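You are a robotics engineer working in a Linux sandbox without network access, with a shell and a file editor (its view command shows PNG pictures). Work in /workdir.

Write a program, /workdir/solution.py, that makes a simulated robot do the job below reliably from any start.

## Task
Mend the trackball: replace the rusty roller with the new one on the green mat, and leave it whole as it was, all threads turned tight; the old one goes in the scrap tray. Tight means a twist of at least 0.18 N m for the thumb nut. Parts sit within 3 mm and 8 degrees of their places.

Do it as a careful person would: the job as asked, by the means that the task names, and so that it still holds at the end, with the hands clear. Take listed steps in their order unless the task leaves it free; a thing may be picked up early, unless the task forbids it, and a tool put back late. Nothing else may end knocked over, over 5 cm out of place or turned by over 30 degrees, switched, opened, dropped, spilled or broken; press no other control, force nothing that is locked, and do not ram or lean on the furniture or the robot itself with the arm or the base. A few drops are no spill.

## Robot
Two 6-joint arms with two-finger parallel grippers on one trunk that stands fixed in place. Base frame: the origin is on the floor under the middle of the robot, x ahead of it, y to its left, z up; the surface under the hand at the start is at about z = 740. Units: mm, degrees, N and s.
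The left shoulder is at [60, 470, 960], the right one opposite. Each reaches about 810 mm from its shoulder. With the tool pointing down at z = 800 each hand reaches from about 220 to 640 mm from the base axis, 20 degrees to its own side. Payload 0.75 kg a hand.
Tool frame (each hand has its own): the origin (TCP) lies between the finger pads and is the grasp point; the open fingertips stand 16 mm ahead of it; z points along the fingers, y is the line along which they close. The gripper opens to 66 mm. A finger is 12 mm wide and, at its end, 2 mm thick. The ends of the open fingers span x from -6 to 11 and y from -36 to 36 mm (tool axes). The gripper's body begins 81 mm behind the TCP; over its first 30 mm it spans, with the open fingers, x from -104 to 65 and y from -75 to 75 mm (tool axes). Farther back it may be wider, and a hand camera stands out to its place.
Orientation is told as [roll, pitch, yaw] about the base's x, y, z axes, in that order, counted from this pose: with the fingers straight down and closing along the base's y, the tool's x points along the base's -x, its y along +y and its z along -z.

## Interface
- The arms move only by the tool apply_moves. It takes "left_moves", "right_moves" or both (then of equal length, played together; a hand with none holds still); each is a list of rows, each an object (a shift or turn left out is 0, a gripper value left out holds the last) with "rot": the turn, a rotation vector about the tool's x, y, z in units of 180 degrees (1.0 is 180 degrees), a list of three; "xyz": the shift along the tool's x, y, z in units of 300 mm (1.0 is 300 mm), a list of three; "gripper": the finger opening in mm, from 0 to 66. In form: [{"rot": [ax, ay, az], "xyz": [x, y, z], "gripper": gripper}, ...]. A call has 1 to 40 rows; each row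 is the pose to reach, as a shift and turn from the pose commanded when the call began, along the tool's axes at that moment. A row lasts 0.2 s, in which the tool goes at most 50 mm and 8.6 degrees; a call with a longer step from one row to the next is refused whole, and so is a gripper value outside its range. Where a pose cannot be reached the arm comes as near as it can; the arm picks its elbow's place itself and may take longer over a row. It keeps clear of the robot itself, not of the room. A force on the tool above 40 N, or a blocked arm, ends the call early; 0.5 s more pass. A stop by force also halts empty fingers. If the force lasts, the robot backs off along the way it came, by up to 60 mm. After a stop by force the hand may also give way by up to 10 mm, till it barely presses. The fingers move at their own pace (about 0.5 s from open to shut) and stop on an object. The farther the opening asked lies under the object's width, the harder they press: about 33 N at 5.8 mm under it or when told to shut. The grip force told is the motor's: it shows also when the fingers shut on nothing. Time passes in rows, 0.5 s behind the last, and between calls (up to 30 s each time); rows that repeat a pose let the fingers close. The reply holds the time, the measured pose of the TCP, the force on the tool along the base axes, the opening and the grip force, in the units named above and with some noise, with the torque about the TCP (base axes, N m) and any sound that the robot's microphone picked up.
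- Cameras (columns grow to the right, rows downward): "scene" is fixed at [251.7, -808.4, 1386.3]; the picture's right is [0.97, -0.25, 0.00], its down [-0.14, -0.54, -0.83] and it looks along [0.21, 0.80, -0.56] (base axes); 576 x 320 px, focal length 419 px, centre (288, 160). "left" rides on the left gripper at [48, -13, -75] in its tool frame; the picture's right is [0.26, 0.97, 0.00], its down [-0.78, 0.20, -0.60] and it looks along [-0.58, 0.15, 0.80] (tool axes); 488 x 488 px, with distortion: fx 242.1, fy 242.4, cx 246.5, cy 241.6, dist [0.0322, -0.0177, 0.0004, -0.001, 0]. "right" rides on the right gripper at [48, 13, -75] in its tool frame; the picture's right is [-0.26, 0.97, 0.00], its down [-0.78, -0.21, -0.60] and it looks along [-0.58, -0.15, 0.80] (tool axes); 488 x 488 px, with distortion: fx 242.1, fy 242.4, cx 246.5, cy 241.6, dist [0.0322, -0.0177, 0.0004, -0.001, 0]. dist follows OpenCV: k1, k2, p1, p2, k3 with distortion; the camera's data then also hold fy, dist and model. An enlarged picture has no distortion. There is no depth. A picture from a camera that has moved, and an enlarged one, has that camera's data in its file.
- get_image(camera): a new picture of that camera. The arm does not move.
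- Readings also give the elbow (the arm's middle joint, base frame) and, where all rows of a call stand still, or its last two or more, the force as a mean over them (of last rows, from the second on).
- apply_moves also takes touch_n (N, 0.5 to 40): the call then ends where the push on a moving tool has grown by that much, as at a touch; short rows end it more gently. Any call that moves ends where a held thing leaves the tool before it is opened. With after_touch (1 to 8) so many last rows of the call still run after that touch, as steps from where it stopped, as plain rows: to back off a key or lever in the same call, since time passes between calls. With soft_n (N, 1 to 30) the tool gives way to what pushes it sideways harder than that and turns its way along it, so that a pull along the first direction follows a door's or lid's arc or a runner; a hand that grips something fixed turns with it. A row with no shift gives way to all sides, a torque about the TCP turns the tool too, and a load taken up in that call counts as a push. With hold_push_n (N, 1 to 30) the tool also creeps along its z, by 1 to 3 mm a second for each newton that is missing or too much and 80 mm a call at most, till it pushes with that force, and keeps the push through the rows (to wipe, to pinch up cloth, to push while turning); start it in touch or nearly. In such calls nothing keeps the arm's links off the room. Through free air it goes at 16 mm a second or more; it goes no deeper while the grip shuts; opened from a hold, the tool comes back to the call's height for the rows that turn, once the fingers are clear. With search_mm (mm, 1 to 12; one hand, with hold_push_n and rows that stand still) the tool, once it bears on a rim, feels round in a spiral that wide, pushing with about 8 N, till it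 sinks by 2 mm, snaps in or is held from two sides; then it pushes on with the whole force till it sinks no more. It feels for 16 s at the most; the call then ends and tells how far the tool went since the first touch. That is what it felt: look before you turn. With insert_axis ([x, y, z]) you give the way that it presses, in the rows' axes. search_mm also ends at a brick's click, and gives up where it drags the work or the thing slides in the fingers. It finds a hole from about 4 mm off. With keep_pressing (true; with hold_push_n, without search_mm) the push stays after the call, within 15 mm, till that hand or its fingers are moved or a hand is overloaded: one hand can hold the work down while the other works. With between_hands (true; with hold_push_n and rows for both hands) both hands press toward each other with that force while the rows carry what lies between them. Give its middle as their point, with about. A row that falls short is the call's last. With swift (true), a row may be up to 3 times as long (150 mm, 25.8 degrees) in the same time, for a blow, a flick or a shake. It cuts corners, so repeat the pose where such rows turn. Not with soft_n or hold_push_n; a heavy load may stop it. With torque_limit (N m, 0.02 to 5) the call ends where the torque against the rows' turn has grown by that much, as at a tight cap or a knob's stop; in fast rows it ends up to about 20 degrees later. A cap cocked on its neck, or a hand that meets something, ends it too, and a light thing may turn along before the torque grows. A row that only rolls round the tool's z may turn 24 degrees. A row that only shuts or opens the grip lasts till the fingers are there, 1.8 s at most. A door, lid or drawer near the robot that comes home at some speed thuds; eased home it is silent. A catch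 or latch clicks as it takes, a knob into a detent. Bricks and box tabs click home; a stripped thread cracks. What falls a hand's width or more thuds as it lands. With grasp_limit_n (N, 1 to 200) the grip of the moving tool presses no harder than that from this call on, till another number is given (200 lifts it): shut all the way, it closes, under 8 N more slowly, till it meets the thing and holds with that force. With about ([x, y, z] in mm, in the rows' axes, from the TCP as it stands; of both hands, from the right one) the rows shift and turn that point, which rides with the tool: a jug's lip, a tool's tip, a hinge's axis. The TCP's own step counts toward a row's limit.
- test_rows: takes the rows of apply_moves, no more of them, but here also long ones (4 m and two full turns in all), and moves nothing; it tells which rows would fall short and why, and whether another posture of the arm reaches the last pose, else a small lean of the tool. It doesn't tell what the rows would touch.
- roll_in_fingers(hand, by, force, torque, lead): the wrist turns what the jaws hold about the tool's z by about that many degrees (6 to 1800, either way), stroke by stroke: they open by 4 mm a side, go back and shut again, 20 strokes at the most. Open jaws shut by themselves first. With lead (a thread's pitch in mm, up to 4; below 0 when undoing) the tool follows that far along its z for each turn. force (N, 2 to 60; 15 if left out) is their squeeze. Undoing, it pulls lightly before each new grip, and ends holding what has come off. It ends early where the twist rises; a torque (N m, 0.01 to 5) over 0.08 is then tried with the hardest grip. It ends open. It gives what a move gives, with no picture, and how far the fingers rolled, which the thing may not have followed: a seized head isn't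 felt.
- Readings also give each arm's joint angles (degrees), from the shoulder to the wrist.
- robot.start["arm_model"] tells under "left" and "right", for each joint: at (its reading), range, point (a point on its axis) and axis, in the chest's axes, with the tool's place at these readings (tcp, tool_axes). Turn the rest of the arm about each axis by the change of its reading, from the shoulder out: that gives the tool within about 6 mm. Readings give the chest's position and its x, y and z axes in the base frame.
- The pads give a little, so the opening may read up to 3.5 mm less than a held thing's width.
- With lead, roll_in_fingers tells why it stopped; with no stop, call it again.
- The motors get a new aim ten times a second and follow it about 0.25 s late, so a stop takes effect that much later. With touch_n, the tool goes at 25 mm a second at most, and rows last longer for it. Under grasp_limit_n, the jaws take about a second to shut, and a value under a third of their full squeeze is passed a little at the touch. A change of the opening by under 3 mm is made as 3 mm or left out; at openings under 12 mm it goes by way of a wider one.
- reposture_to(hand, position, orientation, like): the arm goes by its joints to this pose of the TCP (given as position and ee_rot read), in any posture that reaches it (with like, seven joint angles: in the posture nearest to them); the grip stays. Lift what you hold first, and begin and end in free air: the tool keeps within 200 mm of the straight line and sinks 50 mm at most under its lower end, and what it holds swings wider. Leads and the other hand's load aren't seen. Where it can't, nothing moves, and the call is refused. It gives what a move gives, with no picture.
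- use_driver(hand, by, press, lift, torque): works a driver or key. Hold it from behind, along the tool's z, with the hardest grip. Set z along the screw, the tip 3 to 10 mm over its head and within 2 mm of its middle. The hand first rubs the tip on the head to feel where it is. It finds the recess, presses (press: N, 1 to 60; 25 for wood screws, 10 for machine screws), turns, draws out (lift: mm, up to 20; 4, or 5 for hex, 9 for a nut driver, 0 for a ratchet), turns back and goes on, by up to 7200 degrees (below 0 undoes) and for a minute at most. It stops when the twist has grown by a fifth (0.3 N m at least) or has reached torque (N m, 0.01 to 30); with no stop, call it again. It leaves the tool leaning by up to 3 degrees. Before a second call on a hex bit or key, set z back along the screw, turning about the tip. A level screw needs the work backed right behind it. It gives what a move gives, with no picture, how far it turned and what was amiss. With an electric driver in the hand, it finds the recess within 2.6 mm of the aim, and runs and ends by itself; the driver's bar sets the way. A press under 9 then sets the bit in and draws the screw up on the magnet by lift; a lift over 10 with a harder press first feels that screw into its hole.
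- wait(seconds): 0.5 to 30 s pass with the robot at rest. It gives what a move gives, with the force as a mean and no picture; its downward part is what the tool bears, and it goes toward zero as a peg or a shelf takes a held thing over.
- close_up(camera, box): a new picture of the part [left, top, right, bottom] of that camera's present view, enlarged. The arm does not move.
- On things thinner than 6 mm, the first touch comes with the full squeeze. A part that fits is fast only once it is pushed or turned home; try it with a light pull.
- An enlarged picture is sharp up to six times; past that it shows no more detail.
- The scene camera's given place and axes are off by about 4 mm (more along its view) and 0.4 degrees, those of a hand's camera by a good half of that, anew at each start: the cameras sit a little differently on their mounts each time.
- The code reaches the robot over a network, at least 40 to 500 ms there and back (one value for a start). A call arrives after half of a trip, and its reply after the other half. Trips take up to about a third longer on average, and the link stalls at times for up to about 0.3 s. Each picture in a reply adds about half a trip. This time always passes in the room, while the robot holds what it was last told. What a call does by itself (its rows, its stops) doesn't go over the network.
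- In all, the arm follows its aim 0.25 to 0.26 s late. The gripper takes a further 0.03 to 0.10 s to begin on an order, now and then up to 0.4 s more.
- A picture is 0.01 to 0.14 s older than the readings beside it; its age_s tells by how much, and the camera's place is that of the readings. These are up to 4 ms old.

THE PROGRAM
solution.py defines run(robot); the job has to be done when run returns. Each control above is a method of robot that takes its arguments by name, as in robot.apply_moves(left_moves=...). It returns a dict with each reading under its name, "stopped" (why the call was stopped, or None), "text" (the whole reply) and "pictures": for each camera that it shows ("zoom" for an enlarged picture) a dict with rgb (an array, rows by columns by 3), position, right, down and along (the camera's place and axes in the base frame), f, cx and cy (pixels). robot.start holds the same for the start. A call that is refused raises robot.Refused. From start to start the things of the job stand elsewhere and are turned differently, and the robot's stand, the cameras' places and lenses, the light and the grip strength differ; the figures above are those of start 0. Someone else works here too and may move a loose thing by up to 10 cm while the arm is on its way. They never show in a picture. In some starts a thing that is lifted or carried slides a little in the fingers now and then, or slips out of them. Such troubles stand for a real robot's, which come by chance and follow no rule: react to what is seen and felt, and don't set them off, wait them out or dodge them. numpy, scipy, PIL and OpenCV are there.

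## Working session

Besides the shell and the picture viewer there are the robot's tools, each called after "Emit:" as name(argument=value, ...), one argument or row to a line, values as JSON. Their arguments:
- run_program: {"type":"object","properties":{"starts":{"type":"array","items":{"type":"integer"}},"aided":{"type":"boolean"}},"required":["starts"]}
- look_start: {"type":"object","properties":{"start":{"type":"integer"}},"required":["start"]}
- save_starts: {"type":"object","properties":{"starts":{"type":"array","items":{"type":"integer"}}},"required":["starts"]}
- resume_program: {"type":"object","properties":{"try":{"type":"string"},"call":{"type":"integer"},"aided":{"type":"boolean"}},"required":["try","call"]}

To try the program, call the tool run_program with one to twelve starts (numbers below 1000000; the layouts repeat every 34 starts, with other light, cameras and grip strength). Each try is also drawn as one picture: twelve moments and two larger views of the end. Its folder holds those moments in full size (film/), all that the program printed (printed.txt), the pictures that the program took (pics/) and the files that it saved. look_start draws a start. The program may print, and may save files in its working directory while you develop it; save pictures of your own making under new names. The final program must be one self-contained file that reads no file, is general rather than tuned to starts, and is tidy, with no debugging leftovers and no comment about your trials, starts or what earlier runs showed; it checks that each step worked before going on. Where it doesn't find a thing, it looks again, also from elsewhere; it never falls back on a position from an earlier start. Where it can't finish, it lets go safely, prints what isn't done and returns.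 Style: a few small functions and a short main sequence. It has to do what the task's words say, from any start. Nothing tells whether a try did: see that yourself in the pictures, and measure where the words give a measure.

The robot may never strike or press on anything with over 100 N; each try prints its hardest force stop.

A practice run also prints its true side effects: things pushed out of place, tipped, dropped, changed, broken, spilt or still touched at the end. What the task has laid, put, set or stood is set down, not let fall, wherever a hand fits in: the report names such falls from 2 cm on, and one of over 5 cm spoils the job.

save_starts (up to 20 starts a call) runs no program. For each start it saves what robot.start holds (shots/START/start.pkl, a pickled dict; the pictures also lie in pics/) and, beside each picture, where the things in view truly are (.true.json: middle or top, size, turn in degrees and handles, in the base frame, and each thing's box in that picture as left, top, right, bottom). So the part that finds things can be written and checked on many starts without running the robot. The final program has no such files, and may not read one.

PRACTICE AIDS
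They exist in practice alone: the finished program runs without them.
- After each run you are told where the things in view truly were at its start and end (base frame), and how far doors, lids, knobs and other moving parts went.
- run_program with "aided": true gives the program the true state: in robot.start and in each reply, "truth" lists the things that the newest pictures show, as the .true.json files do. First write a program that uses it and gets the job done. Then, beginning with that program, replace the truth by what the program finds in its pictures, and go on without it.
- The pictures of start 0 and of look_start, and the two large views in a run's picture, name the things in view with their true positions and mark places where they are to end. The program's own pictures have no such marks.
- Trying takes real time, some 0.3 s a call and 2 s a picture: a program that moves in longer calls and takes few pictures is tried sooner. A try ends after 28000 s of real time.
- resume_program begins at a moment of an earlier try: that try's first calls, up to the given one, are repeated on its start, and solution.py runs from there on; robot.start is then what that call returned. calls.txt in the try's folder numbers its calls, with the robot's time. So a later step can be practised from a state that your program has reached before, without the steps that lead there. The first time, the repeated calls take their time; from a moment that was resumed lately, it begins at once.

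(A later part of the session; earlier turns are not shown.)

```bash
cd /workdir; cat src/60* src/70*
```

```text
# ---------------------------------------------------------------- the bench

# Hand places (x, y, z, yaw) from which the left arm surveys the bench; the right arm's are their mirror images.
VIEWS = [(-60, 110, 200, -15), (-20, 200, 110, 50), (-40, 180, 90, 110), (0, 60, 130, -90),
         (-60, 40, 110, -140), (-130, 40, 130, -15), (90, 0, 130, -15), (-130, 200, 130, -15)]
BENCH_HALF = (205, 330)
SAFE_HEIGHT = 90


class Bench:
    """The two arms, the things round them, and how to get about and find them."""

    def __init__(self, robot):
        mat = find_mat(robot.start["pictures"])
        if mat is None:
            raise Trouble("the green mat is not in view")
        self.arms = [Arm(robot, side, inv(mat)) for side in ("left", "right")]
        for arm in self.arms:
            arm.model.learn(None, arm.model.sight(Picture(robot.start["pictures"][arm.side]), FINGERS, None))
            arm.look()
        self.arm, self.things, self.held, self.grasp = self.arms[0], [], None, None
        self.cells = grid((0, 0), np.add(MAT_HALF, 4), 4)
        self.vacant = np.zeros(self.cells.shape[:2], bool)

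    def add(self, name, kind, at=None):
        self.things.append(Thing(name, [kind], at))
        return self.things[-1]

    def others(self, thing):
        return [other for other in self.things if other not in (thing, self.held) and other.pose is not None]

    def park(self, arm):
        self.arm = arm
        if apart(arm.hand, arm.rest) > 50:
            self.travel(arm.rest)

    def use(self, arm):
        """Make an arm the working one, with the other out of its way."""
        self.park(self.arms[arm is self.arms[0]])
        self.arm = arm

    def travel_height(self, start, goal):
        """How high the fingertips must be on a way; a load is carried no higher than it has to be."""
        if not self.held:
            return SAFE_HEIGHT
        way = np.linspace(start[:3, 3], goal[:3, 3], 40) * (1, 1, 0)
        tops = [other.top() for other in self.others(None)
                if other.distances(way + UP * other.pose[2, 3]).min() < self.held.kind.radius + 25]
        return max(tops + [22]) + 12 + self.grasp[2, 3]

    def travel(self, hand, opening=None):
        start = self.arm.hand
        if apart(start, hand) > 6 or norm(gap(hand, start)[3:]) > 6:
            for end in (start, hand):
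                rise = self.travel_height(start, hand) - end[2, 3]
                if rise > 3:
                    self.arm.move(lifted(end, rise))
        self.arm.move(hand, opening=opening)

    def survey(self):
        """Look the bench over with both arms, which calibrates them and shows where the mat is bare."""
        pictures = []
        for arm in self.arms:
            self.use(arm)
            for x, y, z, yaw in VIEWS:
                y = max(y, arm.sign * arm.shoulder[1] - np.sqrt(610 ** 2 - (x - arm.shoulder[0]) ** 2))
                self.travel(downward((x, arm.sign * y, z), arm.sign * yaw), 66)
                pictures.append(arm.look())
                pixels = pictures[-1].pixels(self.cells)
                self.vacant |= green(pictures[-1].colours(pixels)) & pictures[-1].shows(pixels)
        return pictures

    def resting(self, thing, places):
        """The places, raised or lowered onto whatever would bear the thing there."""
        places = places.reshape(-1, 3).copy()
        places[:, 2] = np.where(box_distance(places, MAT_HALF) < 0, 0, -MAT_THICKNESS)
        for other in self.others(thing):
            if other.kind.deck and other.kind.radius > thing.kind.radius:
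                over = box_distance(apply(inv(other.pose), places), other.kind.deck[0]) < 0
                places[over, 2] = np.maximum(places[over, 2], other.pose[2, 3] + other.kind.deck[1])
        return places

    def lay(self, thing):
        """Take a thing to lie level on whatever is under it."""
        thing.pose = flat(*self.resting(thing, thing.pose[:3, 3])[0], heading(thing.pose[:, 0]))

    def match(self, picture, thing, places, kind):
        """Match a thing at those of the places that no twin of it takes up."""
        for other in self.others(thing):
            if other.kinds[0] is thing.kinds[0]:
                places = places[norm(places[:, :2] - other.pose[:2, 3], axis=1) > 14]
        return thing.match(picture, places, kind) if len(places) else (0, None)

    def see(self, picture, thing, height_slack=0.4):
        """Update from a picture how a thing lies; tell whether it is still about where it was."""
        finds = []
        for kind in thing.kinds:
            places = grid(thing.pose[:, 3], (24, 24), kind.looks.cell, thing.pose[2, 3]).reshape(-1, 3)
            rating, guess = self.match(picture, thing, places, kind)
            guesses = [guess] * int(rating > kind.looks.least) + [thing.pose]
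            if kind is NUT_ON_EDGE:
                guesses += [guess @ flat(0, 0, 0, 180) for guess in guesses]
            slack = (5, 5, 5 if kind is BALL else height_slack, 0.1, 0.1, 4)
            finds.append((*locate(picture, kind, guesses, slack), kind))
        margin, at, kind = max(finds, key=lambda find: find[0])
        if kind is COVER and margin < 0.3:
            askew = locate_askew(picture, thing.pose)
            if askew[0] > 0.4:
                margin, at = askew
        if margin > 0:
            thing.pose, thing.kind = at, kind
        return margin > 0

    def view(self, at, turn=0, height=100):
        """A picture of a place from above, by the arm that gets there more easily."""
        self.use(min(self.arms, key=lambda arm: max(apart(at, pose(arm.shoulder)), 620) + (arm is not self.arm)))
        yaw = heading(at[:3, 3] - self.arm.shoulder) + turn
        self.travel(downward((min(at[0, 3], 130), at[1, 3], at[2, 3] / 2 + height), yaw), 66)
        return self.arm.look()

    def inspect(self, thing, base=None):
        """Look at a thing and its base, if any. A roller may lie at a slope, which takes three views to tell."""
        roller, pictures, guesses = thing.kind.grip is STEEL_ROLLER.grip, [], [thing.pose]
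        for turn in (0, 100, -100):
            pictures.append(self.view(guesses[0], turn, 88))
            if base and base.kind:
                self.see(pictures[-1], base)
            if self.see(pictures[-1], thing) and not roller:
                return True
            if all(norm(gap(thing.pose, guess)) > 6 for guess in guesses):
                guesses.append(thing.pose)
            thing.pose = guesses[0]
        return roller and thing.triangulate(pictures, guesses)

    def search(self, thing, pictures):
        """Look closely at the likeliest places that the pictures show for a thing, until it is found."""
        places = self.resting(thing, grid((0, 0), BENCH_HALF, thing.kind.looks.cell))
        if thing.kind is COVER:
            places = np.vstack([places, places * (1, 1, 0) + UP * RIM])
        finds, tried = [], []
        for picture, kind in product(pictures, thing.kinds):
            rays = places - picture.camera[:3, 3]
            near = places[norm(rays[:, :2], axis=1) < -1.3 * rays[:, 2]]
            rating, guess = self.match(picture, thing, near[picture.shows(picture.pixels(near))], kind)
            finds.append((rating - kind.looks.least, guess))
        for margin, guess in sorted(finds, key=lambda find: -find[0]):
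            if margin > 0 and all(apart(guess, other) > 10 for other in tried):
                tried.append(guess)
                known, thing.pose = thing.pose, guess
                if self.inspect(thing):
                    return True
                thing.pose = known
        return False

    def find(self, thing, pictures=()):
        """Find a thing: where it was, else in the given pictures, else by looking all over the bench."""
        if (thing.pose is not None and self.inspect(thing)) or self.search(thing, pictures):
            return
        last = np.eye(4) if thing.pose is None else thing.pose
        spots = [flat(*spot) for spot in grid((0, 0), (130, 240), 120).reshape(-1, 3)]
        for turn, spot in product((0, 80), [last] + sorted(spots, key=lambda spot: apart(spot, last))):
            if self.search(thing, [self.view(spot, turn)]):
                return
        raise Lost(f"the {thing.name} is nowhere to be seen")

    def bare_spot(self, thing):
        """A spot on the mat with room for a thing, in easy reach; with an empty hand, a look makes sure of it."""
        for _ in range(6):
            room = 4 * cv2.distanceTransform(self.vacant.astype(np.uint8), cv2.DIST_L2, 5)
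            for other in self.others(thing):
                beside = other.distances(self.cells + UP * other.pose[2, 3]).min(0)
                room = np.minimum(room, beside - 0.4 * other.top())
            stretch = np.array([norm((self.cells - arm.shoulder)[..., :2], axis=-1) for arm in self.arms])
            stretch = stretch[0] if thing.kind is COVER else stretch.max(0)
            cost = ((np.maximum(thing.kind.radius + 28 - room, 0) / 6) ** 2 + (np.maximum(stretch - 555, 0) / 25) ** 2
                    + norm(self.cells - thing.pose[:3, 3], axis=-1) / 150)
            spot = pose(self.cells.reshape(-1, 3)[cost.argmin()])
            if self.held:
                return spot
            picture = self.view(spot)
            for solid in thing.kind.looks.solids:
                picture.blank(apply(thing.pose, solid.corners))
            pixels = picture.pixels(self.cells)
            taken = picture.shows(pixels) & ~green(picture.colours(pixels))
            taken &= norm(self.cells - spot[:3, 3], axis=-1) < max(thing.kind.radius, 28)
            if taken.sum() < 5:
                return spot
            self.vacant &= ~taken
        raise Trouble(f"there is no room for the {thing.name}")

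    def effort(self, arm, hands, thing):
        """How awkward each of these hand poses on a thing is: by lean, roll, stretch and nearness to other things."""
        stretch, bend, roll = arm.posture(lifted(hands, 25))
        cost = (lean(hands) / 7) ** 2 + (roll / 80) ** 2 + (np.maximum(stretch - 555, 0) / 20) ** 2
        able = (stretch < WRIST_REACH) & (bend > 18) & (bend < 118) & (np.abs(roll) < 155) & arm.clears_stand(hands)
        cost[~able] = np.inf
        spots = np.vstack([*finger_spots(thing.kind.grip.opening), PALM])
        spots = spots @ hands[able, :3, :3].transpose(0, 2, 1) + hands[able, None, :3, 3]
        gaps = [LEAFLET_FOOT + LEAFLET_SLOPE * spots[..., 2] - spots[..., 0] - 5,
                np.maximum(box_distance(spots, MAT_HALF), spots[..., 2]) + 3]
        for other in self.others(thing):
            if apart(other.pose, hands[0]) < other.kind.radius + 90:
                gaps += list(other.distances(spots))
        cost[able] += 0.5 * (np.maximum(7 - np.min(gaps, 2), 0) ** 2).sum(0)
        return cost


# ---------------------------------------------------------------- picking up and setting down

# Where a thing belongs: at one of the poses, in the frame of base. It must be lined up before it comes
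# within entry mm of its final height, and counts as there within tolerance mm.
Seat = namedtuple("Seat", "base poses entry tolerance")
Plan = namedtuple("Plan", "cost arm grasp seat")


def parking(bench, thing, lie=np.eye(4)):
    return Seat(Thing("bare spot", [], bench.bare_spot(thing)), turned(np.eye(4), 15) @ lie, 0, 24)


def plan(bench, thing, seat):
    """The easiest arm, grasp and final pose for taking a thing to a seat, and what a new grip midway would save."""
    grasps = bench.grasp[None] if bench.held else thing.grasps()
    doubt = 0.7 * (grasps[:, 2, 3] - grasps[:, 2, 3].min())
    for axes in thing.missed:
        doubt += 10 * (norm((thing.pose @ grasps)[:, :3, :3] - axes, axis=(1, 2)) < 0.3)
    plans, parts = [], []
    for arm in [bench.arm] if bench.held else bench.arms:
        taking = doubt if bench.held else doubt + bench.effort(arm, thing.pose @ grasps, thing)
        leaving = np.array([bench.effort(arm, seat.base.pose @ at @ grasps, thing) for at in seat.poses])
        at, grasp = np.unravel_index((taking + leaving).argmin(), leaving.shape)
        plans.append(Plan(taking[grasp] + leaving[at, grasp], arm, grasps[grasp], seat.poses[at]))
        parts.append((taking.min(), leaving.min()))
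    best = min(plans, key=lambda plan: plan.cost + (plan.arm is not bench.arm))
    if np.isinf(np.min(parts, 0)).any():
        raise Trouble(f"the {thing.name} or its place is out of reach")
    return best, best.cost - np.min(parts, 0).sum()


def surround(bench, thing, grasp):
    """Put the open fingers round a thing, after a last look at it from just above."""
    arm, kind, expected = bench.arm, thing.kind, thing.pose
    bench.travel(lifted(expected @ grasp, 22 + thing.top() - (expected @ grasp)[2, 3]), kind.grip.opening)
    found = bench.see(arm.look(), thing) and thing.kind is kind
    if not found or apart(thing.pose, expected) > 8 or norm(gap(thing.pose, expected)[3:]) > 30:
        raise Trouble(f"the {thing.name} is not as it was")
    hand = thing.pose @ grasp
    above = lifted(hand, thing.top() - hand[2, 3] + 4)
    arm.move(above)
    arm.settle(above, 1.5, 4)
    arm.settle(hand)
    if norm(gap(hand, arm.hand)[:3]) > 4:
        thing.missed.append(hand[:3, :3])
        raise Trouble(f"the fingers do not get round the {thing.name}")


def take(bench, thing):
    """Shut the fingers on a thing, which centres it between them, and lift it straight out of its place."""
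    arm, grip, axes = bench.arm, thing.kind.grip, bench.arm.hand[:3, :3]
    arm.grip(0)
    if abs(arm.width - grip.width) > 3.5:
        thing.missed.append(axes)
        raise Trouble(f"the fingers did not close on the {thing.name}")
    start = arm.hand
    grasp = inv(thing.pose) @ pose(start[:3, 3], axes)
    bench.held, bench.grasp = thing, grasp @ pose(apply(inv(grasp), UP * grip.height) * (0, 1, 0))
    for least in (9, 13):
        arm.settle(lifted(start, 19), 2, 4, 8)
        if arm.hand[2, 3] - start[2, 3] < least:
            arm.settle(start, 2, 2)
            let_go(bench)
            raise Trouble(f"the {thing.name} does not come free")


def check_hold(bench, picture):
    """Measure how the held thing sits in the fingers, if it has edges that show there."""
    thing, hand = bench.held, bench.arm.hand
    if thing.kind.looks.solids and thing.measure(picture, [hand @ inv(bench.grasp)], (3, 3, 0.7, 1, 1, 3)):
        bench.grasp = inv(thing.pose) @ hand


def set_down(bench, seat, at):
    """Carry the held thing to a seat, line it up by two looks on the way down, and lower it into place."""
    arm, thing, base = bench.arm, bench.held, seat.base
    hand = base.pose @ at @ bench.grasp
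    for height in (bench.travel_height(hand, hand) - hand[2, 3], seat.entry + 10):
        bench.travel(lifted(hand, height))
        if base.kind:
            picture = arm.look(learn=False)
            check_hold(bench, picture)
            if thing.kind is not COVER and not bench.see(picture, base):
                raise Trouble(f"the {base.name} is not where it was")
            hand = base.pose @ at @ bench.grasp
    if seat.entry:
        arm.settle(lifted(hand, seat.entry + 3), 0.4, 1.5)
    arm.settle(hand, min(0.4 * seat.tolerance, 2))
    if arm.hand[2, 3] - hand[2, 3] > max(2.5, 0.3 * seat.tolerance):
        raise Trouble(f"the {thing.name} does not go down into its place")


def let_go(bench):
    """Open the fingers and draw them straight up."""
    arm, thing = bench.arm, bench.held
    thing.pose, bench.held = arm.hand @ inv(bench.grasp), None
    arm.grip(thing.kind.grip.opening)
    withdraw(arm)


def withdraw(arm):
    arm.settle(lifted(arm.hand, 16), 2, 4)
    arm.move(lifted(arm.hand, 25))


def carry(bench, thing, seat, regrip=False):
    """One attempt at moving a thing to a seat; with regrip, by way of the mat if another arm or grip is better."""
    best, saving = plan(bench, thing, seat)
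    if regrip and saving > 12:
        carry(bench, thing, parking(bench, thing))
        best, saving = plan(bench, thing, seat)
    if np.isinf(best.cost):
        raise Trouble(f"no arm can take the {thing.name} to its place")
    bench.use(best.arm)
    surround(bench, thing, best.grasp)
    take(bench, thing)
    if thing.pose[2, 2] < np.cos(np.radians(4)):
        best.arm.move(flat(*thing.pose[:2, 3], RIM + 30, heading(thing.pose[:, 0])) @ bench.grasp, pace=8)
    set_down(bench, seat, best.seat)
    let_go(bench)
    thing.pose = seat.base.pose @ best.seat


def seated(bench, thing, seat):
    """Look whether a thing is in its seat."""
    if apart(thing.pose, seat.base.pose @ seat.poses[0]) > seat.tolerance + 10 or not bench.inspect(thing, seat.base):
        return False
    miss = gap(thing.pose, seat.base.pose @ seat.poses[0])
    uneven = max(abs(miss[2]), thing.kind.radius * norm(thing.pose[:2, 2]))
    return norm(miss[:2]) < seat.tolerance and uneven < max(seat.tolerance, 3.2)


def bring(bench, thing, seat):
    if seat.base.kind:
        bench.find(seat.base)
    bench.find(thing)
    if not seated(bench, thing, seat):
        carry(bench, thing, seat, regrip=True)
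        if not seated(bench, thing, seat):
            raise Trouble(f"the {thing.name} is not in its place")


def put_aside(bench, thing):
    bench.find(thing)
    if thing.pose[2, 3] > 3:
        carry(bench, thing, parking(bench, thing))
        if not bench.inspect(thing):
            raise Trouble(f"the {thing.name} is not where it was laid")


def free_hand(bench):
    """After trouble, lay down whatever is still held and draw the hand back."""
    arm, thing = bench.arm, bench.held
    if thing and abs(arm.width - thing.kind.grip.width) < 5:
        arm.settle(lifted(arm.hand, 12), 2, 4)
        seat = parking(bench, thing)
        with suppress(Trouble):
            set_down(bench, seat, plan(bench, thing, seat)[0].seat)
    if thing:
        let_go(bench)
        bench.lay(thing)
    elif arm.hand[2, 3] < SAFE_HEIGHT:
        arm.grip(min(arm.width + 12, 66))
        withdraw(arm)


def persist(bench, step, *arguments):
    """Do a step; where it goes wrong, free the hand and do it again."""
    for tries_left in range(6, -1, -1):
        try:
            return step(bench, *arguments)
        except Trouble as trouble:
            with suppress(Trouble):
                free_hand(bench)
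            if not tries_left or isinstance(trouble, Lost):
                raise
```

```bash
cd /workdir; cat src/80* src/90*; cat dev/devtools.py
```

```text
# ---------------------------------------------------------------- thumb nuts

TIGHT, WRIST_FRICTION = 0.18, 0.12


def on_stud(bench, nut, cover, stud):
    """Look whether a nut is on its stud, and measure how high. Anywhere else it may lie any way up."""
    bench.find(cover)
    nut.kinds, nut.kind = [NUT], NUT
    guesses = np.array([flat(*stud, PLATE + height) for height in (0, THREAD / 2, THREAD)])
    for turn in (0, 60, -60):
        picture = bench.view(cover.pose @ guesses[0], turn, 70)
        if bench.see(picture, cover) and nut.measure(picture, cover.pose @ guesses, (0.3, 0.3, 5, 0.1, 0.1, 0)):
            return True
    nut.kinds = [NUT, NUT_OVERTURNED, NUT_ON_EDGE]
    return False


def turns_undone(nut, cover):
    """The thread's pitch is 1 mm, so this is the nut's height over the cover."""
    return nut.pose[2, 3] - cover.pose[2, 3] - PLATE


def reach_nut(bench, nut, cover):
    """Put the fingers round a nut, just over the cover. Give a function that centres them on it again."""
    _, arm, grasp, _ = plan(bench, nut, Seat(nut, [np.eye(4)], 0, 0))[0]
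    bench.use(arm)
    surround(bench, nut, grasp)
    first, hand = nut.pose, nut.pose @ grasp @ pose(UP * (turns_undone(nut, cover) + 0.5))
    arm.settle(hand, 0.9, 1.5)

    def recentre():
        """The trackball stands loose; staying up to 1 mm behind it keeps it from wandering."""
        bench.see(arm.look(learn=False), nut, height_slack=1.5)
        drift = gap(nut.pose, first)[:3] * (1, 1, 0)
        arm.settle(pose(drift - drift / max(norm(drift), 5)) @ hand, 0.9, 1.5)

    return recentre


def spin(arm, turns, recentre):
    """Turn a nut with a light grip, anticlockwise if turns is positive."""
    scope = min(np.clip(120 - 4 * lean(arm.hand), 60, 110), 165 - abs(arm.joints[ROLL]))
    count = int(abs(turns) * 180 / scope) + 1
    half = turns * 180 / count
    for _ in range(count):
        arm.roll((-half, 21), (2 * half, 36), (-half, None))
        recentre()


def wind(arm):
    """One clockwise stroke with the hardest grip, which ends at a firm twist; give the twist met at its outset.

    Only that one tells of the thread, since a leaning hand binds on the nut as the stroke goes on.
    """
    arm.roll((40, 0))
    start, angle, twist, outset = arm.joints[ROLL], 0, 0, 0
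    while angle < 80 and twist < TIGHT + WRIST_FRICTION + 0.08:
        step = 16 if twist < 0.15 else 5
        arm.roll((-step, None))
        angle, twist = angle + max(step, 8), max(twist, arm.twist)
        if abs(arm.joints[ROLL] - start) < 18:
            outset = twist
    arm.grip(36)
    return outset - WRIST_FRICTION


def take_off(bench, nut, cover, stud):
    """Unscrew a nut and lay it on the mat."""
    if on_stud(bench, nut, cover, stud):
        recentre = reach_nut(bench, nut, cover)
        bench.arm.roll((-20, 0), (50, 36), (-30, None))
        spin(bench.arm, max(THREAD - turns_undone(nut, cover), 0) + 2, recentre)
        withdraw(bench.arm)
        if on_stud(bench, nut, cover, stud) and turns_undone(nut, cover) < THREAD - 1.5:
            raise Trouble("a thumb nut does not come loose")
    put_aside(bench, nut)


def stand_upright(bench, nut):
    """Find a nut and, while it lies upside down or on its edge, tip it over."""
    for _ in range(5):
        bench.find(nut)
        if nut.kind is NUT:
            return
        carry(bench, nut, parking(bench, nut, nut.kind.tipped))
        bench.lay(nut)
    raise Trouble("a thumb nut does not stand upright")


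def screw_on(bench, nut, cover, stud):
    """Set a nut on its stud, run it down and turn it until two strokes have met a tight twist."""
    if not on_stud(bench, nut, cover, stud):
        stand_upright(bench, nut)
        carry(bench, nut, Seat(cover, turned(flat(*stud, PLATE + THREAD), 10), 5, 2), regrip=True)
        if not on_stud(bench, nut, cover, stud):
            raise Trouble("a thumb nut is not on its stud")
    recentre, twists = reach_nut(bench, nut, cover), []
    if turns_undone(nut, cover) > 2:
        spin(bench.arm, 1 - min(turns_undone(nut, cover), THREAD + 0.5), recentre)
    for _ in range(24):
        twists += [twist for twist in [wind(bench.arm)] if twist > TIGHT]
        recentre()
        if len(twists) == 2:
            break
    withdraw(bench.arm)
    if len(twists) < 2 or not on_stud(bench, nut, cover, stud) or turns_undone(nut, cover) > 2.5:
        raise Trouble("a thumb nut is not tight on the cover")
    print(f"A thumb nut is tight at {max(twists):.2f} N m.")


# ---------------------------------------------------------------- the job

def find_trackball(bench, pictures):
    """The cover, turned so that the nuts are on its studs, and with it the case, the ball and the nuts."""
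    cover = bench.add("cover", COVER)
    persist(bench, Bench.find, cover, pictures)

    def nuts_seen(at):
        places = apply(at, [(*stud, PLATE) for stud in STUDS])
        return sum(picture.rate(NUT.looks.marks, places, np.eye(3)).sum() for picture in pictures)

    cover.pose = max(turned(cover.pose, 90)[:2], key=nuts_seen)
    case = bench.add("case", CASE, lifted(cover.pose, -RIM))
    ball = bench.add("ball", BALL, lifted(case.pose, 13.8))
    return case, cover, ball, [bench.add("thumb nut", NUT, cover.pose @ flat(*stud, PLATE)) for stud in STUDS]


def find_rusty_slot(bench, case):
    """The pose of the rusty roller in the open case's frame."""
    slots = turned(np.eye(4), 60) @ SLOT
    for turn in (0, 70, -70):
        picture = bench.view(case.pose, turn)
        bench.see(picture, case)
        ratings = [picture.rate(RUSTY_ROLLER.looks.marks[:3], at[None, :3, 3], at[:3, :3])[0] for at in case.pose @ slots]
        if max(ratings) > 0.4:
            return slots[np.argmax(ratings)]
    raise Trouble("no roller looks rusty")


def swap_roller(bench, case, new, tray):
    slot = persist(bench, find_rusty_slot, case)
    rusty = bench.add("rusty roller", RUSTY_ROLLER, case.pose @ slot)
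    bench.add("bearings", BEARINGS, rusty.pose)
    for turn in (120, 240):
        bench.add("sound roller", STEEL_ROLLER, case.pose @ flat(0, 0, 0, turn) @ slot)
    persist(bench, bring, rusty, Seat(tray, turned(flat(0, 0, 5), 30), 0, 30))
    persist(bench, bring, new, Seat(case, turned(slot, 180), 8, 2.5))


def mend(bench):
    pictures = persist(bench, Bench.survey)
    case, cover, ball, nuts = find_trackball(bench, pictures)
    ring, tray, new = bench.add("ball ring", RING), bench.add("scrap tray", TRAY), bench.add("new roller", STEEL_ROLLER)
    for thing in (tray, new, ring):
        persist(bench, Bench.find, thing, pictures)
    persist(bench, Bench.search, bench.add("cradle", CRADLE), pictures)
    for nut, stud in zip(nuts, STUDS):
        persist(bench, take_off, nut, cover, stud)
    persist(bench, put_aside, cover)
    persist(bench, Bench.find, ring)
    persist(bench, bring, ball, Seat(Thing("ball ring", [], ring.pose), turned(flat(0, 0, 4.3), 15), 0, 4))
    swap_roller(bench, case, new, tray)
    persist(bench, bring, ball, Seat(case, turned(flat(0, 0, 13.8), 15), 0, 3))
    persist(bench, bring, cover, Seat(case, [flat(0, 0, RIM)], 14.5, 2))
    for nut, stud in zip(nuts, STUDS):
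        persist(bench, screw_on, nut, cover, stud)


def run(robot):
    try:
        bench = Bench(robot)
        try:
            mend(bench)
        finally:
            persist(bench, Bench.park, bench.arm)
    except Trouble as trouble:
        print(f"The trackball is not mended: {trouble}.")


import pickle, os, sys, copy, time as _time, traceback
np.set_printoptions(precision=1, suppress=True, linewidth=200)
KINDS={k:v for k,v in list(globals().items()) if isinstance(v,Kind)}
def kname(kind): return [k for k,v in KINDS.items() if v is kind][0]
def _freeze(b):
    return dict(arms=[({**a.model.__dict__,'sightings':list(a.model.sightings)},{x:y for x,y in a.__dict__.items() if x not in('robot','model','reply')}) for a in b.arms],
        arm=b.arms.index(b.arm),things=[{**t.__dict__,'kind':kname(t.kind),'kinds':[kname(k) for k in t.kinds]} for t in b.things],
        held=b.things.index(b.held) if b.held else None,rest={k:v for k,v in b.__dict__.items() if k not in('arms','arm','things','held')})
class Spy:
    def __init__(s, robot):
        s.r=robot; s.start=robot.start; s.Refused=robot.Refused; s.log=[]; s.n=0; s.bench=None; s.snaps={}; s.memo={}
    def snap(s):
        if s.bench: s.snaps[s.n]=(_freeze(s.bench),copy.deepcopy(s.memo))
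    def __getattr__(s, name):
        def call(**kw):
            s.snap()
            r=getattr(s.r,name)(**kw); s.n+=1; s.log.append((name,kw,r))
            odd=[l for l in r.get('text','').split('\n') if name!='get_image' and not l.startswith(('left','right','chest','time','stops so far'))]
            if odd: note('   !',s.n,odd)
            return r
        return call
    def dump(s):
        s.snap(); pickle.dump((s.start,[(n,k,{**r,'pictures':0}) for n,k,r in s.log]),open('log.pkl','wb')); pickle.dump(s.snaps,open('snaps.pkl','wb'))
    def truth(s,*words):
        for name,kw,r in s.log[::-1]:
            if r.get('truth'):
                t=r['truth']; t=t if isinstance(t,list) else [e for v in t.values() if isinstance(v,list) for e in v]
                return [(e['name'],e['centre'],e['yaw'],e['tilt']) for e in t if 'tilt' in e and any(w in e['name'] for w in words)]
    def resume(s,run,call):
        snaps=pickle.load(open(f'/workdir/runs/{run}/snaps.pkl','rb')); z,s.memo=snaps[call]; s.n=call
        s.snaps={k:v for k,v in snaps.items() if k<call}
        b=Bench.__new__(Bench); b.__dict__.update(z['rest']); b.arms=[]; b.things=[]
        for m,d in z['arms']:
            a=Arm.__new__(Arm); a.__dict__.update(d); a.robot=s; a.model=Model.__new__(Model); a.model.__dict__.update(m); b.arms.append(a)
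            if a.side+'_position' in s.start: a.read(s.start)
        for d in z['things']:
            t=Thing(d['name'],[KINDS[k] for k in d.get('kinds',[d['kind']])],d['pose']); t.kind=KINDS[d['kind']]; b.things.append(t)
        b.arm=b.arms[z['arm']]; b.held=None if z['held'] is None else b.things[z['held']]; s.bench=b
        return b
_bench_init=Bench.__init__
def _spy_init(b,robot): _bench_init(b,robot); robot.bench=b
Bench.__init__=_spy_init
_arm_look=Arm.look
SHOTS=[]; PATH=[]; SPY=[None]
def _spy_look(a,*r,**k):
    t=a.hand; p=_arm_look(a,*r,**k); d=a.robot.log[-1][2]['pictures'][a.side]
    SHOTS.append((a.robot.n,a.side,{a.side:{**d,'rgb':None}},p.camera,a.hand,a.width,a.joints.copy(),a.robot.truth(''))); cv2.imwrite(f'look_{a.robot.n:04d}.png',p.rgb[...,::-1].astype(np.uint8))
    for n,c,*_ in SHOTS[-1][-1] or []:
        if n=='green mat': a.robot.memo['o']=np.r_[c[:2],746.5]
    j=gap(a.hand,t)[:3]
    if norm(j)>1.2: note('   jump',a.robot.n,j)
    return p
Arm.look=_spy_look
_arm_read=Arm.read
def _spy_read(a,r):
    a.reply=r; _arm_read(a,r); PATH.append((a.robot.n,a.side,a.hand,a.joints,a.width,a.twist,r[a.side+'_wrist_force']))
Arm.read=_spy_read
NOTES=open('notes.txt','w',buffering=1)
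def note(*a): print(*a,file=NOTES)
def ps(T): return np.r_[T[:3,3],rotvec(T[:3,:3])]
def eul(T): return np.r_[T[:3,3],Rotation.from_matrix(T[:3,:3]).as_euler('zyx',degrees=True)[::-1]]
_measure=Thing.measure
def _true(t):
    s=SPY[0]; T=[(np.array(c)-s.memo.get('o',0),y,ti) for n,c,y,ti in s.truth(t.name.split()[-1].replace('ball','yellow ball')) or []]
    return 'true %s %s %s'%min(T,key=lambda e:norm(e[0]-t.pose[:3,3])) if T else ''
def _spy_measure(t,picture,*a,**k):
    ok=_measure(t,picture,*a,**k)
    if t is not SPY[0].bench.held: note('  meas',SPY[0].n,t.name,eul(t.pose)[[0,1,2,5]] if ok else 'none',_true(t))
    return ok
Thing.measure=_spy_measure
_see=Bench.see
def _spy_see(b,picture,t,**k):
    ok=_see(b,picture,t,**k); note('  see',SPY[0].n,t.name,kname(t.kind) if len(t.kinds)>1 else '',eul(t.pose)[[0,1,2,5] if t.pose[2,2]>.9995 else slice(6)] if ok else 'NOT FOUND',_true(t))
    return ok
Bench.see=_spy_see
_pin=Thing.triangulate
def _spy_pin(t,pictures,guesses):
    r=[locate_sloping(pictures,t.kind,g) for g in guesses]; ok=_pin(t,pictures,guesses)
    note('  tri',SPY[0].n,t.name,*['%.2f z%.1f s%.0f;'%(m,a[2,3],57*a[2,0]) for m,a in r],'->',eul(t.pose),_true(t))
    return ok
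Thing.triangulate=_spy_pin
_settle=Arm.settle
def _spy_settle(a,hand,*r,**k):
    n=a.robot.n; ok=_settle(a,hand,*r,**k)
    if a.robot.n-n>11: note('  settle',n,'+%d'%(a.robot.n-n),r,gap(a.hand,hand))
    return ok
Arm.settle=_spy_settle
def _wrap(name):
    f=globals()[name]
    def g(*a,**k):
        if name not in('check_hold','wind','plan','let_go','seated'): note(name,SPY[0].n,*[x.name for x in a if isinstance(x,Thing)],SPY[0].bench.arm.side[0])
        try: r=f(*a,**k)
        except Trouble as e:
            if not hasattr(e,'told'): e.told=1; note('TROUBLE',SPY[0].n,e)
            raise
        if name=='plan': note('  ->',r[0].arm.side,'cost %.1f save %.1f'%(r[0].cost,r[1]),eul(r[0].grasp@pose(axes=DOWN)))
        if name=='wind': note('  ',name,SPY[0].n,'%.2f'%r)
        if name=='check_hold': b=a[0]; note('  hold',SPY[0].n,r,eul(b.grasp@pose(axes=DOWN)),'at',(b.arm.hand@inv(b.grasp))[:3,3],_true(b.held))
        if name=='take': note('  width',a[0].arm.width,'grasp',eul(a[0].grasp@pose(axes=DOWN)))
        return r
    globals()[name]=g
for _n in 'plan surround take set_down let_go seated bring put_aside take_off spin screw_on stand_upright free_hand wind check_hold'.split():
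    if _n in globals(): _wrap(_n)
def state(a,tag=''):
    r=a.reply; T=a.hand
    note(tag,'#',a.robot.n,'tip',eul(T@pose(axes=DOWN)),'w',a.width,'g',r[a.side+'_grasp_force'],'F',r[a.side+'_wrist_force'],'tw %.2f'%a.twist)
_run=globals().get('run')
def run(robot):
    spy=SPY[0]=Spy(robot); t0=_time.process_time()
    try: (globals().get('experiment') or _run)(spy)
    except Exception as e: traceback.print_exc(file=NOTES); print('EXC',repr(e)[:100])
    note('END',spy.n,'cpu %d'%(_time.process_time()-t0),'looks',len(SHOTS))
    spy.dump(); pickle.dump(SHOTS,open('shots.pkl','wb')); pickle.dump(PATH,open('path.pkl','wb'))
```

```bash
cd /workdir; awk '/^bring [0-9]+ rusty/{f=1} f' runs/033_start27/notes.txt | cut -c1-220 | head -90
```

```text
bring 461 rusty roller l
  see 464 scrap tray  [  78.1 -153.2    0.   -22. ] true [  78.  -153.    11.5] -13.0 0
  see 467 rusty roller  [  16.8   22.2   16.  -150.7] true [17.  22.  22.5] 31.0 11
  see 469 rusty roller  [  17.1   21.4   16.  -148.7] true [17.  22.  22.5] 31.0 11
  see 471 rusty roller  [  16.8   21.7   16.  -148.7] true [17.  22.  22.5] 31.0 11
  tri 471 rusty roller 0.37 z15.7 s2; -> [  16.9   21.3   16.    -0.     0.  -148.7] true [17.  22.  22.5] 31.0 11
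  -> right cost 42.2 save 38.3 [-0.8 -0.2  4.9 -8.  27.   0. ]
  -> left cost 3.3 save 0.9 [  0.1  -0.    4.1  -0.   -3.  180. ]
surround 473 rusty roller l
  see 476 rusty roller  [  17.4   21.6   16.  -148.7] true [17.  22.  22.5] 31.0 11
take 486 rusty roller l
  width 10.7 grasp [   0.8    0.     4.4    0.2   -3.  -179.9]
set_down 493 l
   ! 495 ['stopped in row 17 (left hand): the held thing left the tool; the commanded pose is now the measured one']
TROUBLE 495 the left arm was stopped: stopped in row 17 (left hand): the held thing left the tool; the commanded pose is now the measured one
free_hand 495 l
bring 503 rusty roller l
  see 506 scrap tray  [  77.7 -153.2    0.   -22. ] true [  78.  -153.    11.5] -13.0 0
  see 509 rusty roller  [-96.1  28.7   0.  120.4] true [-96.   29.    7.5] -61.0 51
  see 511 rusty roller  [-96.5  28.6   0.  118.4] true [-96.   29.    7.5] -61.0 51
  see 513 rusty roller  [-95.9  28.7   0.  120.4] true [-96.   29.    7.5] -61.0 51
  tri 513 rusty roller 0.40 z-0.5 s2; -> [-96.3  28.8   0.   -0.    0.  118.9] true [-96.   29.    7.5] -61.0 51
  -> right cost 18.0 save 15.1 [  0.1  -0.3   5.1 -12.   -6.  180. ]
  -> left cost 2.8 save 1.4 [ -0.1   0.    4.4  -0.    3.  180. ]
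surround 517 rusty roller l
  see 520 rusty roller  [-95.5  28.6   0.  118.9] true [-96.   29.    7.5] -61.0 51
take 527 rusty roller l
  width 10.7 grasp [  -0.1    0.     3.7    0.1    3.  -180. ]
set_down 534 l
  -> right cost 4.7 save 1.3 [ 0.1  0.   4.4 -0.  -3.   0. ]
surround 549 rusty roller r
  see 552 rusty roller  NOT FOUND true [ -87.  -192.     7.5] -94.0 56
TROUBLE 552 the rusty roller is not as it was
free_hand 552 r
bring 560 rusty roller r
  see 563 scrap tray  [  78.6 -151.3    0.   -22. ] true [  78.  -153.    11.5] -13.0 0
  see 565 rusty roller  NOT FOUND true [ -87.  -192.     7.5] -94.0 56
  see 568 rusty roller  NOT FOUND true [ -87.  -192.     7.5] -94.0 56
  see 570 rusty roller  NOT FOUND true [ -87.  -192.     7.5] -94.0 56
  tri 570 rusty roller -0.40 z-8.9 s0; -> [-107. -130.    0.   -0.    0.  120.] true [ -87.  -192.     7.5] -94.0 56
  see 574 rusty roller  [ -86.5 -191.5    0.    88. ] true [ -87.  -192.     7.5] -94.0 56
  see 577 rusty roller  [ -85.8 -192.     0.    88. ] true [ -87.  -192.     7.5] -94.0 56
  see 579 rusty roller  [ -86.9 -192.7    0.    86. ] true [ -87.  -192.     7.5] -94.0 56
  tri 579 rusty roller 0.32 z1.7 s-3; 0.32 z1.4 s-4; -> [ -86.6 -192.2    0.    -0.     0.    86.5] true [ -87.  -192.     7.5] -94.0 56
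  -> right cost 42.6 save 1.8 [  0.1  -0.2   5.4 -12.   -3.    0. ]
surround 579 rusty roller r
  see 582 rusty roller  [ -86.5 -191.     0.    84.5] true [ -87.  -192.     7.5] -94.0 56
  settle 584 +20 () [ 1.1  1.5  7.5  0.8 -0.5 -0.1]
TROUBLE 604 the fingers do not get round the rusty roller
free_hand 604 r
bring 612 rusty roller r
  see 615 scrap tray  [  78.1 -153.4    0.   -22. ] true [  78.  -153.    11.5] -13.0 0
  see 617 rusty roller  [ -86.9 -191.7    0.    84.5] true [ -86.  -193.     7.5] -94.0 56
  see 620 rusty roller  [ -85.5 -191.8    0.    88.5] true [ -86.  -193.     7.5] -94.0 56
  see 622 rusty roller  [ -86.9 -192.6    0.    86.5] true [ -86.  -193.     7.5] -94.0 56
  tri 622 rusty roller 0.33 z1.5 s-4; -> [ -86.3 -192.1    0.    -0.     0.    86. ] true [ -86.  -193.     7.5] -94.0 56
  -> right cost 48.4 save 2.1 [  0.    0.1   5.    4.    0.  180. ]
surround 622 rusty roller r
  see 625 rusty roller  [ -86.5 -192.4    0.    86. ] true [ -86.  -193.     7.5] -94.0 56
  settle 626 +20 () [ 1.4  1.1 11.4  0.8 -0.8  0.1]
TROUBLE 646 the fingers do not get round the rusty roller
free_hand 646 r
bring 654 rusty roller r
  see 657 scrap tray  [  78.4 -153.6    0.   -20. ] true [  79.  -154.    11.5] -13.0 0
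  see 660 rusty roller  [ -86.3 -191.4    0.    88. ] true [ -86.  -193.     6.5] -93.0 56
  see 663 rusty roller  [ -86.4 -191.7    0.    86. ] true [ -86.  -193.     6.5] -93.0 56
  see 666 rusty roller  [ -87.3 -192.6    0.    86. ] true [ -86.  -193.     6.5] -93.0 56
  tri 666 rusty roller 0.34 z1.3 s-2; -> [ -86.5 -191.9    0.    -0.     0.    86. ] true [ -86.  -193.     6.5] -93.0 56
  -> right cost 50.1 save 0.9 [ 0.2  0.   5.3 -0.  -9.   0. ]
surround 666 rusty roller r
  see 669 rusty roller  [ -86.5 -190.9    0.    86. ] true [ -86.  -193.     6.5] -93.0 56
  settle 670 +20 () [ 1.1  0.4 10.8  0.7 -0.3 -0. ]
TROUBLE 690 the fingers do not get round the rusty roller
free_hand 690 r
   ! 691 ['stopped in row 1 (right hand): the force on the tool passed its limit at 48 N (the readings are from after the stop); the commanded pose is now the measured one']
TROUBLE 691 the right arm was stopped: stopped in row 1 (right hand): the force on the tool passed its limit at 48 N (the readings are from after the stop); the commanded pose is now the measured one
bring 691 rusty roller r
   jump 695 [-0.1 -1.3 -0.1]
  see 695 scrap tray  [  78.6 -152.5    0.   -20. ] true [  78.  -154.    11.5] -13.0 0
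  see 698 rusty roller  [ -86.8 -191.4    0.    84. ] true [ -87.  -193.     6.5] -93.0 56
  see 701 rusty roller  [ -86.4 -191.4    0.    86. ] true [ -87.  -193.     6.5] -93.0 56
  see 704 rusty roller  [ -86.3 -192.4    0.    86. ] true [ -87.  -193.     6.5] -93.0 56
  tri 704 rusty roller 0.32 z1.0 s-2; -> [ -86.3 -191.8    0.    -0.     0.    86. ] true [ -87.  -193.     6.5] -93.0 56
  -> right cost 55.3 save 2.1 [  0.1  -0.2   5.4 -12.   -3.    0. ]
surround 704 rusty roller r
  see 708 rusty roller  [ -86.1 -190.6    0.    86. ] true [ -87.  -193.     6.5] -93.0 56
  settle 710 +20 () [ 0.9  1.7  7.8  0.8 -0.6  0.3]
TROUBLE 730 the fingers do not get round the rusty roller
free_hand 730 r
bring 737 rusty roller r
```

```bash
cd /workdir; grep -n -E 'thumb nut|TROUBLE|screw_on' runs/033_start24/notes.txt | cut -c1-200 | awk -F: '$1>0' | tail -95
```

```text
227:surround 711 thumb nut l
228:  see 713 thumb nut NUT [-98.9 -82.7  -1.  -14.9] true [-100.   -82.     7.5] 155.0 0
229:take 722 thumb nut l
239:  meas 762 thumb nut [-18.5  46.9  57.4   0.3] true [-19.   47.   63.5] 169.0 0
241:surround 762 thumb nut l
242:  see 764 thumb nut  [-18.6  47.   57.6  -0.4] true [-19.   47.   63.5] 169.0 0
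244:  see 775 thumb nut  [-19.6  47.3  57.3  -1.6] true [-19.   47.   62.5] -26.0 0
245:  see 777 thumb nut  [-19.   46.9  56.   -2.6] true [-19.   47.   62.5] 139.0 0
246:  see 779 thumb nut  [-19.2  46.9  55.5  -3.1] true [-19.   47.   61.5] -56.0 0
247:  see 781 thumb nut  [-19.3  47.   55.3  -4.2] true [-19.   47.   61.5] 108.0 0
248:  see 783 thumb nut  [-19.2  47.2  54.8  -5. ] true [-19.   47.   60.5] -85.0 0
249:  see 785 thumb nut  [-19.1  47.3  54.4  -6.4] true [-19.   47.   60.5] 79.0 0
250:  see 787 thumb nut  [-19.4  47.3  54.2  -7.3] true [-19.   47.   59.5] -117.0 0
251:  see 789 thumb nut  [-19.2  47.3  53.4  -7. ] true [-19.   47.   59.5] 48.0 0
252:  see 791 thumb nut  [-19.5  47.5  53.   -7.8] true [-19.   47.   58.5] -149.0 0
253:  see 793 thumb nut  [-18.8  47.   51.5  -8.3] true [-19.   47.   58.5] 15.0 0
255:  see 801 thumb nut  [-18.6  46.9  50.9  -8.4] true [-19.   47.   57.5] -65.0 0
257:  see 812 thumb nut  [-18.9  46.7  50.6  -8.3] true [-19.   48.   57.5] -145.0 0
259:  see 825 thumb nut  [-18.9  46.7  50.4  -8. ] true [-19.   47.   57.5] 146.0 0
261:  see 835 thumb nut  [-19.5  46.9  51.2  -7.5] true [-19.   47.   57.5] 138.0 0
263:  see 845 thumb nut  [-18.8  47.   51.3  -7.5] true [-19.   48.   57.5] 135.0 0
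265:  see 850 thumb nut  [-17.6  47.5  50.1  -7.6] true [-19.   48.   57.5] 133.0 0
267:  see 856 thumb nut  [-17.3  47.9  50.3  -5.5] true [-18.   48.   57.5] 132.0 0
270:  meas 869 thumb nut [-17.6  47.7  51.1  -0.3] true [-18.   48.   57.5] 132.0 0
271:screw_on 869 thumb nut cover l
274:  meas 873 thumb nut none true [ 165.  -355.     6.5] -90.0 90
276:  meas 875 thumb nut none true [ 165.  -355.     6.5] -90.0 90
278:  meas 877 thumb nut none true [ 165.  -355.     6.5] -90.0 90
279:stand_upright 877 thumb nut l
280:  see 882 thumb nut NUT [ -47.7 -315.8   -6.6  138.6] true [ 165.  -355.     6.5] -90.0 90
283:surround 885 thumb nut r
284:  see 888 thumb nut NUT NOT FOUND true [ 165.  -355.     6.5] -90.0 90
285:TROUBLE 888 the thumb nut is not as it was
287:screw_on 895 thumb nut cover r
290:  meas 901 thumb nut none true [ 165.  -355.     6.5] -90.0 90
292:  meas 903 thumb nut none true [ 165.  -355.     6.5] -90.0 90
294:  meas 905 thumb nut none true [ 165.  -355.     6.5] -90.0 90
295:stand_upright 905 thumb nut l
296:  see 909 thumb nut NUT NOT FOUND true [ 165.  -355.     6.5] -90.0 90
297:  see 913 thumb nut NUT_OVERTURNED [ -48.2 -315.9   -6.7  138.8] true [ 165.  -355.     6.5] -90.0 90
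299:surround 916 thumb nut r
300:  see 919 thumb nut NUT_OVERTURNED NOT FOUND true [ 165.  -355.     6.5] -90.0 90
301:TROUBLE 919 the thumb nut is not as it was
303:screw_on 925 thumb nut cover r
306:  meas 931 thumb nut none true [ 165.  -355.     6.5] -90.0 90
308:  meas 933 thumb nut none true [ 165.  -355.     6.5] -90.0 90
310:  meas 935 thumb nut none true [ 165.  -355.     6.5] -90.0 90
311:stand_upright 935 thumb nut l
312:  see 939 thumb nut NUT NOT FOUND true [ 165.  -355.     6.5] -90.0 90
313:  see 943 thumb nut NUT_OVERTURNED [ -48.  -316.1   -6.8  138.4] true [ 165.  -355.     6.5] -90.0 90
315:surround 946 thumb nut r
316:  see 949 thumb nut NUT [ -47.  -316.4   -6.8  138.7] true [ 165.  -355.     6.5] -90.0 90
317:TROUBLE 949 the thumb nut is not as it was
319:screw_on 955 thumb nut cover r
323:  meas 961 thumb nut none true [ 165.  -355.     6.5] -90.0 90
325:  meas 963 thumb nut none true [ 165.  -355.     6.5] -90.0 90
327:  meas 965 thumb nut none true [ 165.  -355.     6.5] -90.0 90
328:stand_upright 965 thumb nut l
329:  see 969 thumb nut NUT [ -47.  -315.8   -6.9  138.3] true [ 165.  -355.     6.5] -90.0 90
332:surround 972 thumb nut r
333:  see 975 thumb nut NUT NOT FOUND true [ 165.  -355.     6.5] -90.0 90
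334:TROUBLE 975 the thumb nut is not as it was
336:screw_on 982 thumb nut cover r
341:  meas 988 thumb nut none true [ 165.  -355.     6.5] -90.0 90
343:  meas 990 thumb nut none true [ 165.  -355.     6.5] -90.0 90
345:  meas 992 thumb nut none true [ 165.  -355.     6.5] -90.0 90
346:stand_upright 992 thumb nut l
347:  see 997 thumb nut NUT_OVERTURNED [ -46.7 -315.5   -6.9  138. ] true [ 165.  -355.     6.5] -90.0 90
349:surround 1000 thumb nut r
350:  see 1003 thumb nut NUT_OVERTURNED NOT FOUND true [ 165.  -355.     6.5] -90.0 90
351:TROUBLE 1003 the thumb nut is not as it was
353:screw_on 1009 thumb nut cover r
356:  meas 1015 thumb nut none true [ 165.  -355.     6.5] -90.0 90
358:  meas 1017 thumb nut none true [ 165.  -355.     6.5] -90.0 90
360:  meas 1019 thumb nut none true [ 165.  -355.     6.5] -90.0 90
361:stand_upright 1019 thumb nut l
362:  see 1023 thumb nut NUT NOT FOUND true [ 165.  -355.     6.5] -90.0 90
363:  see 1027 thumb nut NUT NOT FOUND true [ 165.  -355.     6.5] -90.0 90
364:  see 1031 thumb nut NUT NOT FOUND true [ 165.  -355.     6.5] -90.0 90
365:  see 1037 thumb nut NUT NOT FOUND true [ 165.  -355.     6.5] -90.0 90
366:  see 1041 thumb nut NUT NOT FOUND true [ 165.  -355.     6.5] -90.0 90
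367:  see 1045 thumb nut NUT NOT FOUND true [ 165.  -355.     6.5] -90.0 90
368:  see 1051 thumb nut NUT [ -49.8 -316.9   -6.5  137.9] true [ 165.  -355.     6.5] -90.0 90
371:surround 1053 thumb nut r
372:  see 1056 thumb nut NUT NOT FOUND true [ 165.  -355.     6.5] -90.0 90
373:TROUBLE 1056 the thumb nut is not as it was
375:screw_on 1063 thumb nut cover r
378:  meas 1069 thumb nut none true [ 165.  -355.     6.5] -90.0 90
380:  meas 1072 thumb nut none true [ 165.  -355.     6.5] -90.0 90
382:  meas 1074 thumb nut none true [ 165.  -355.     6.5] -90.0 90
383:stand_upright 1074 thumb nut l
384:  see 1078 thumb nut NUT [ -49.2 -316.8   -6.6  137.8] true [ 165.  -355.     6.5] -90.0 90
387:surround 1081 thumb nut r
388:  see 1084 thumb nut NUT NOT FOUND true [ 165.  -355.     6.5] -90.0 90
389:TROUBLE 1084 the thumb nut is not as it was
```

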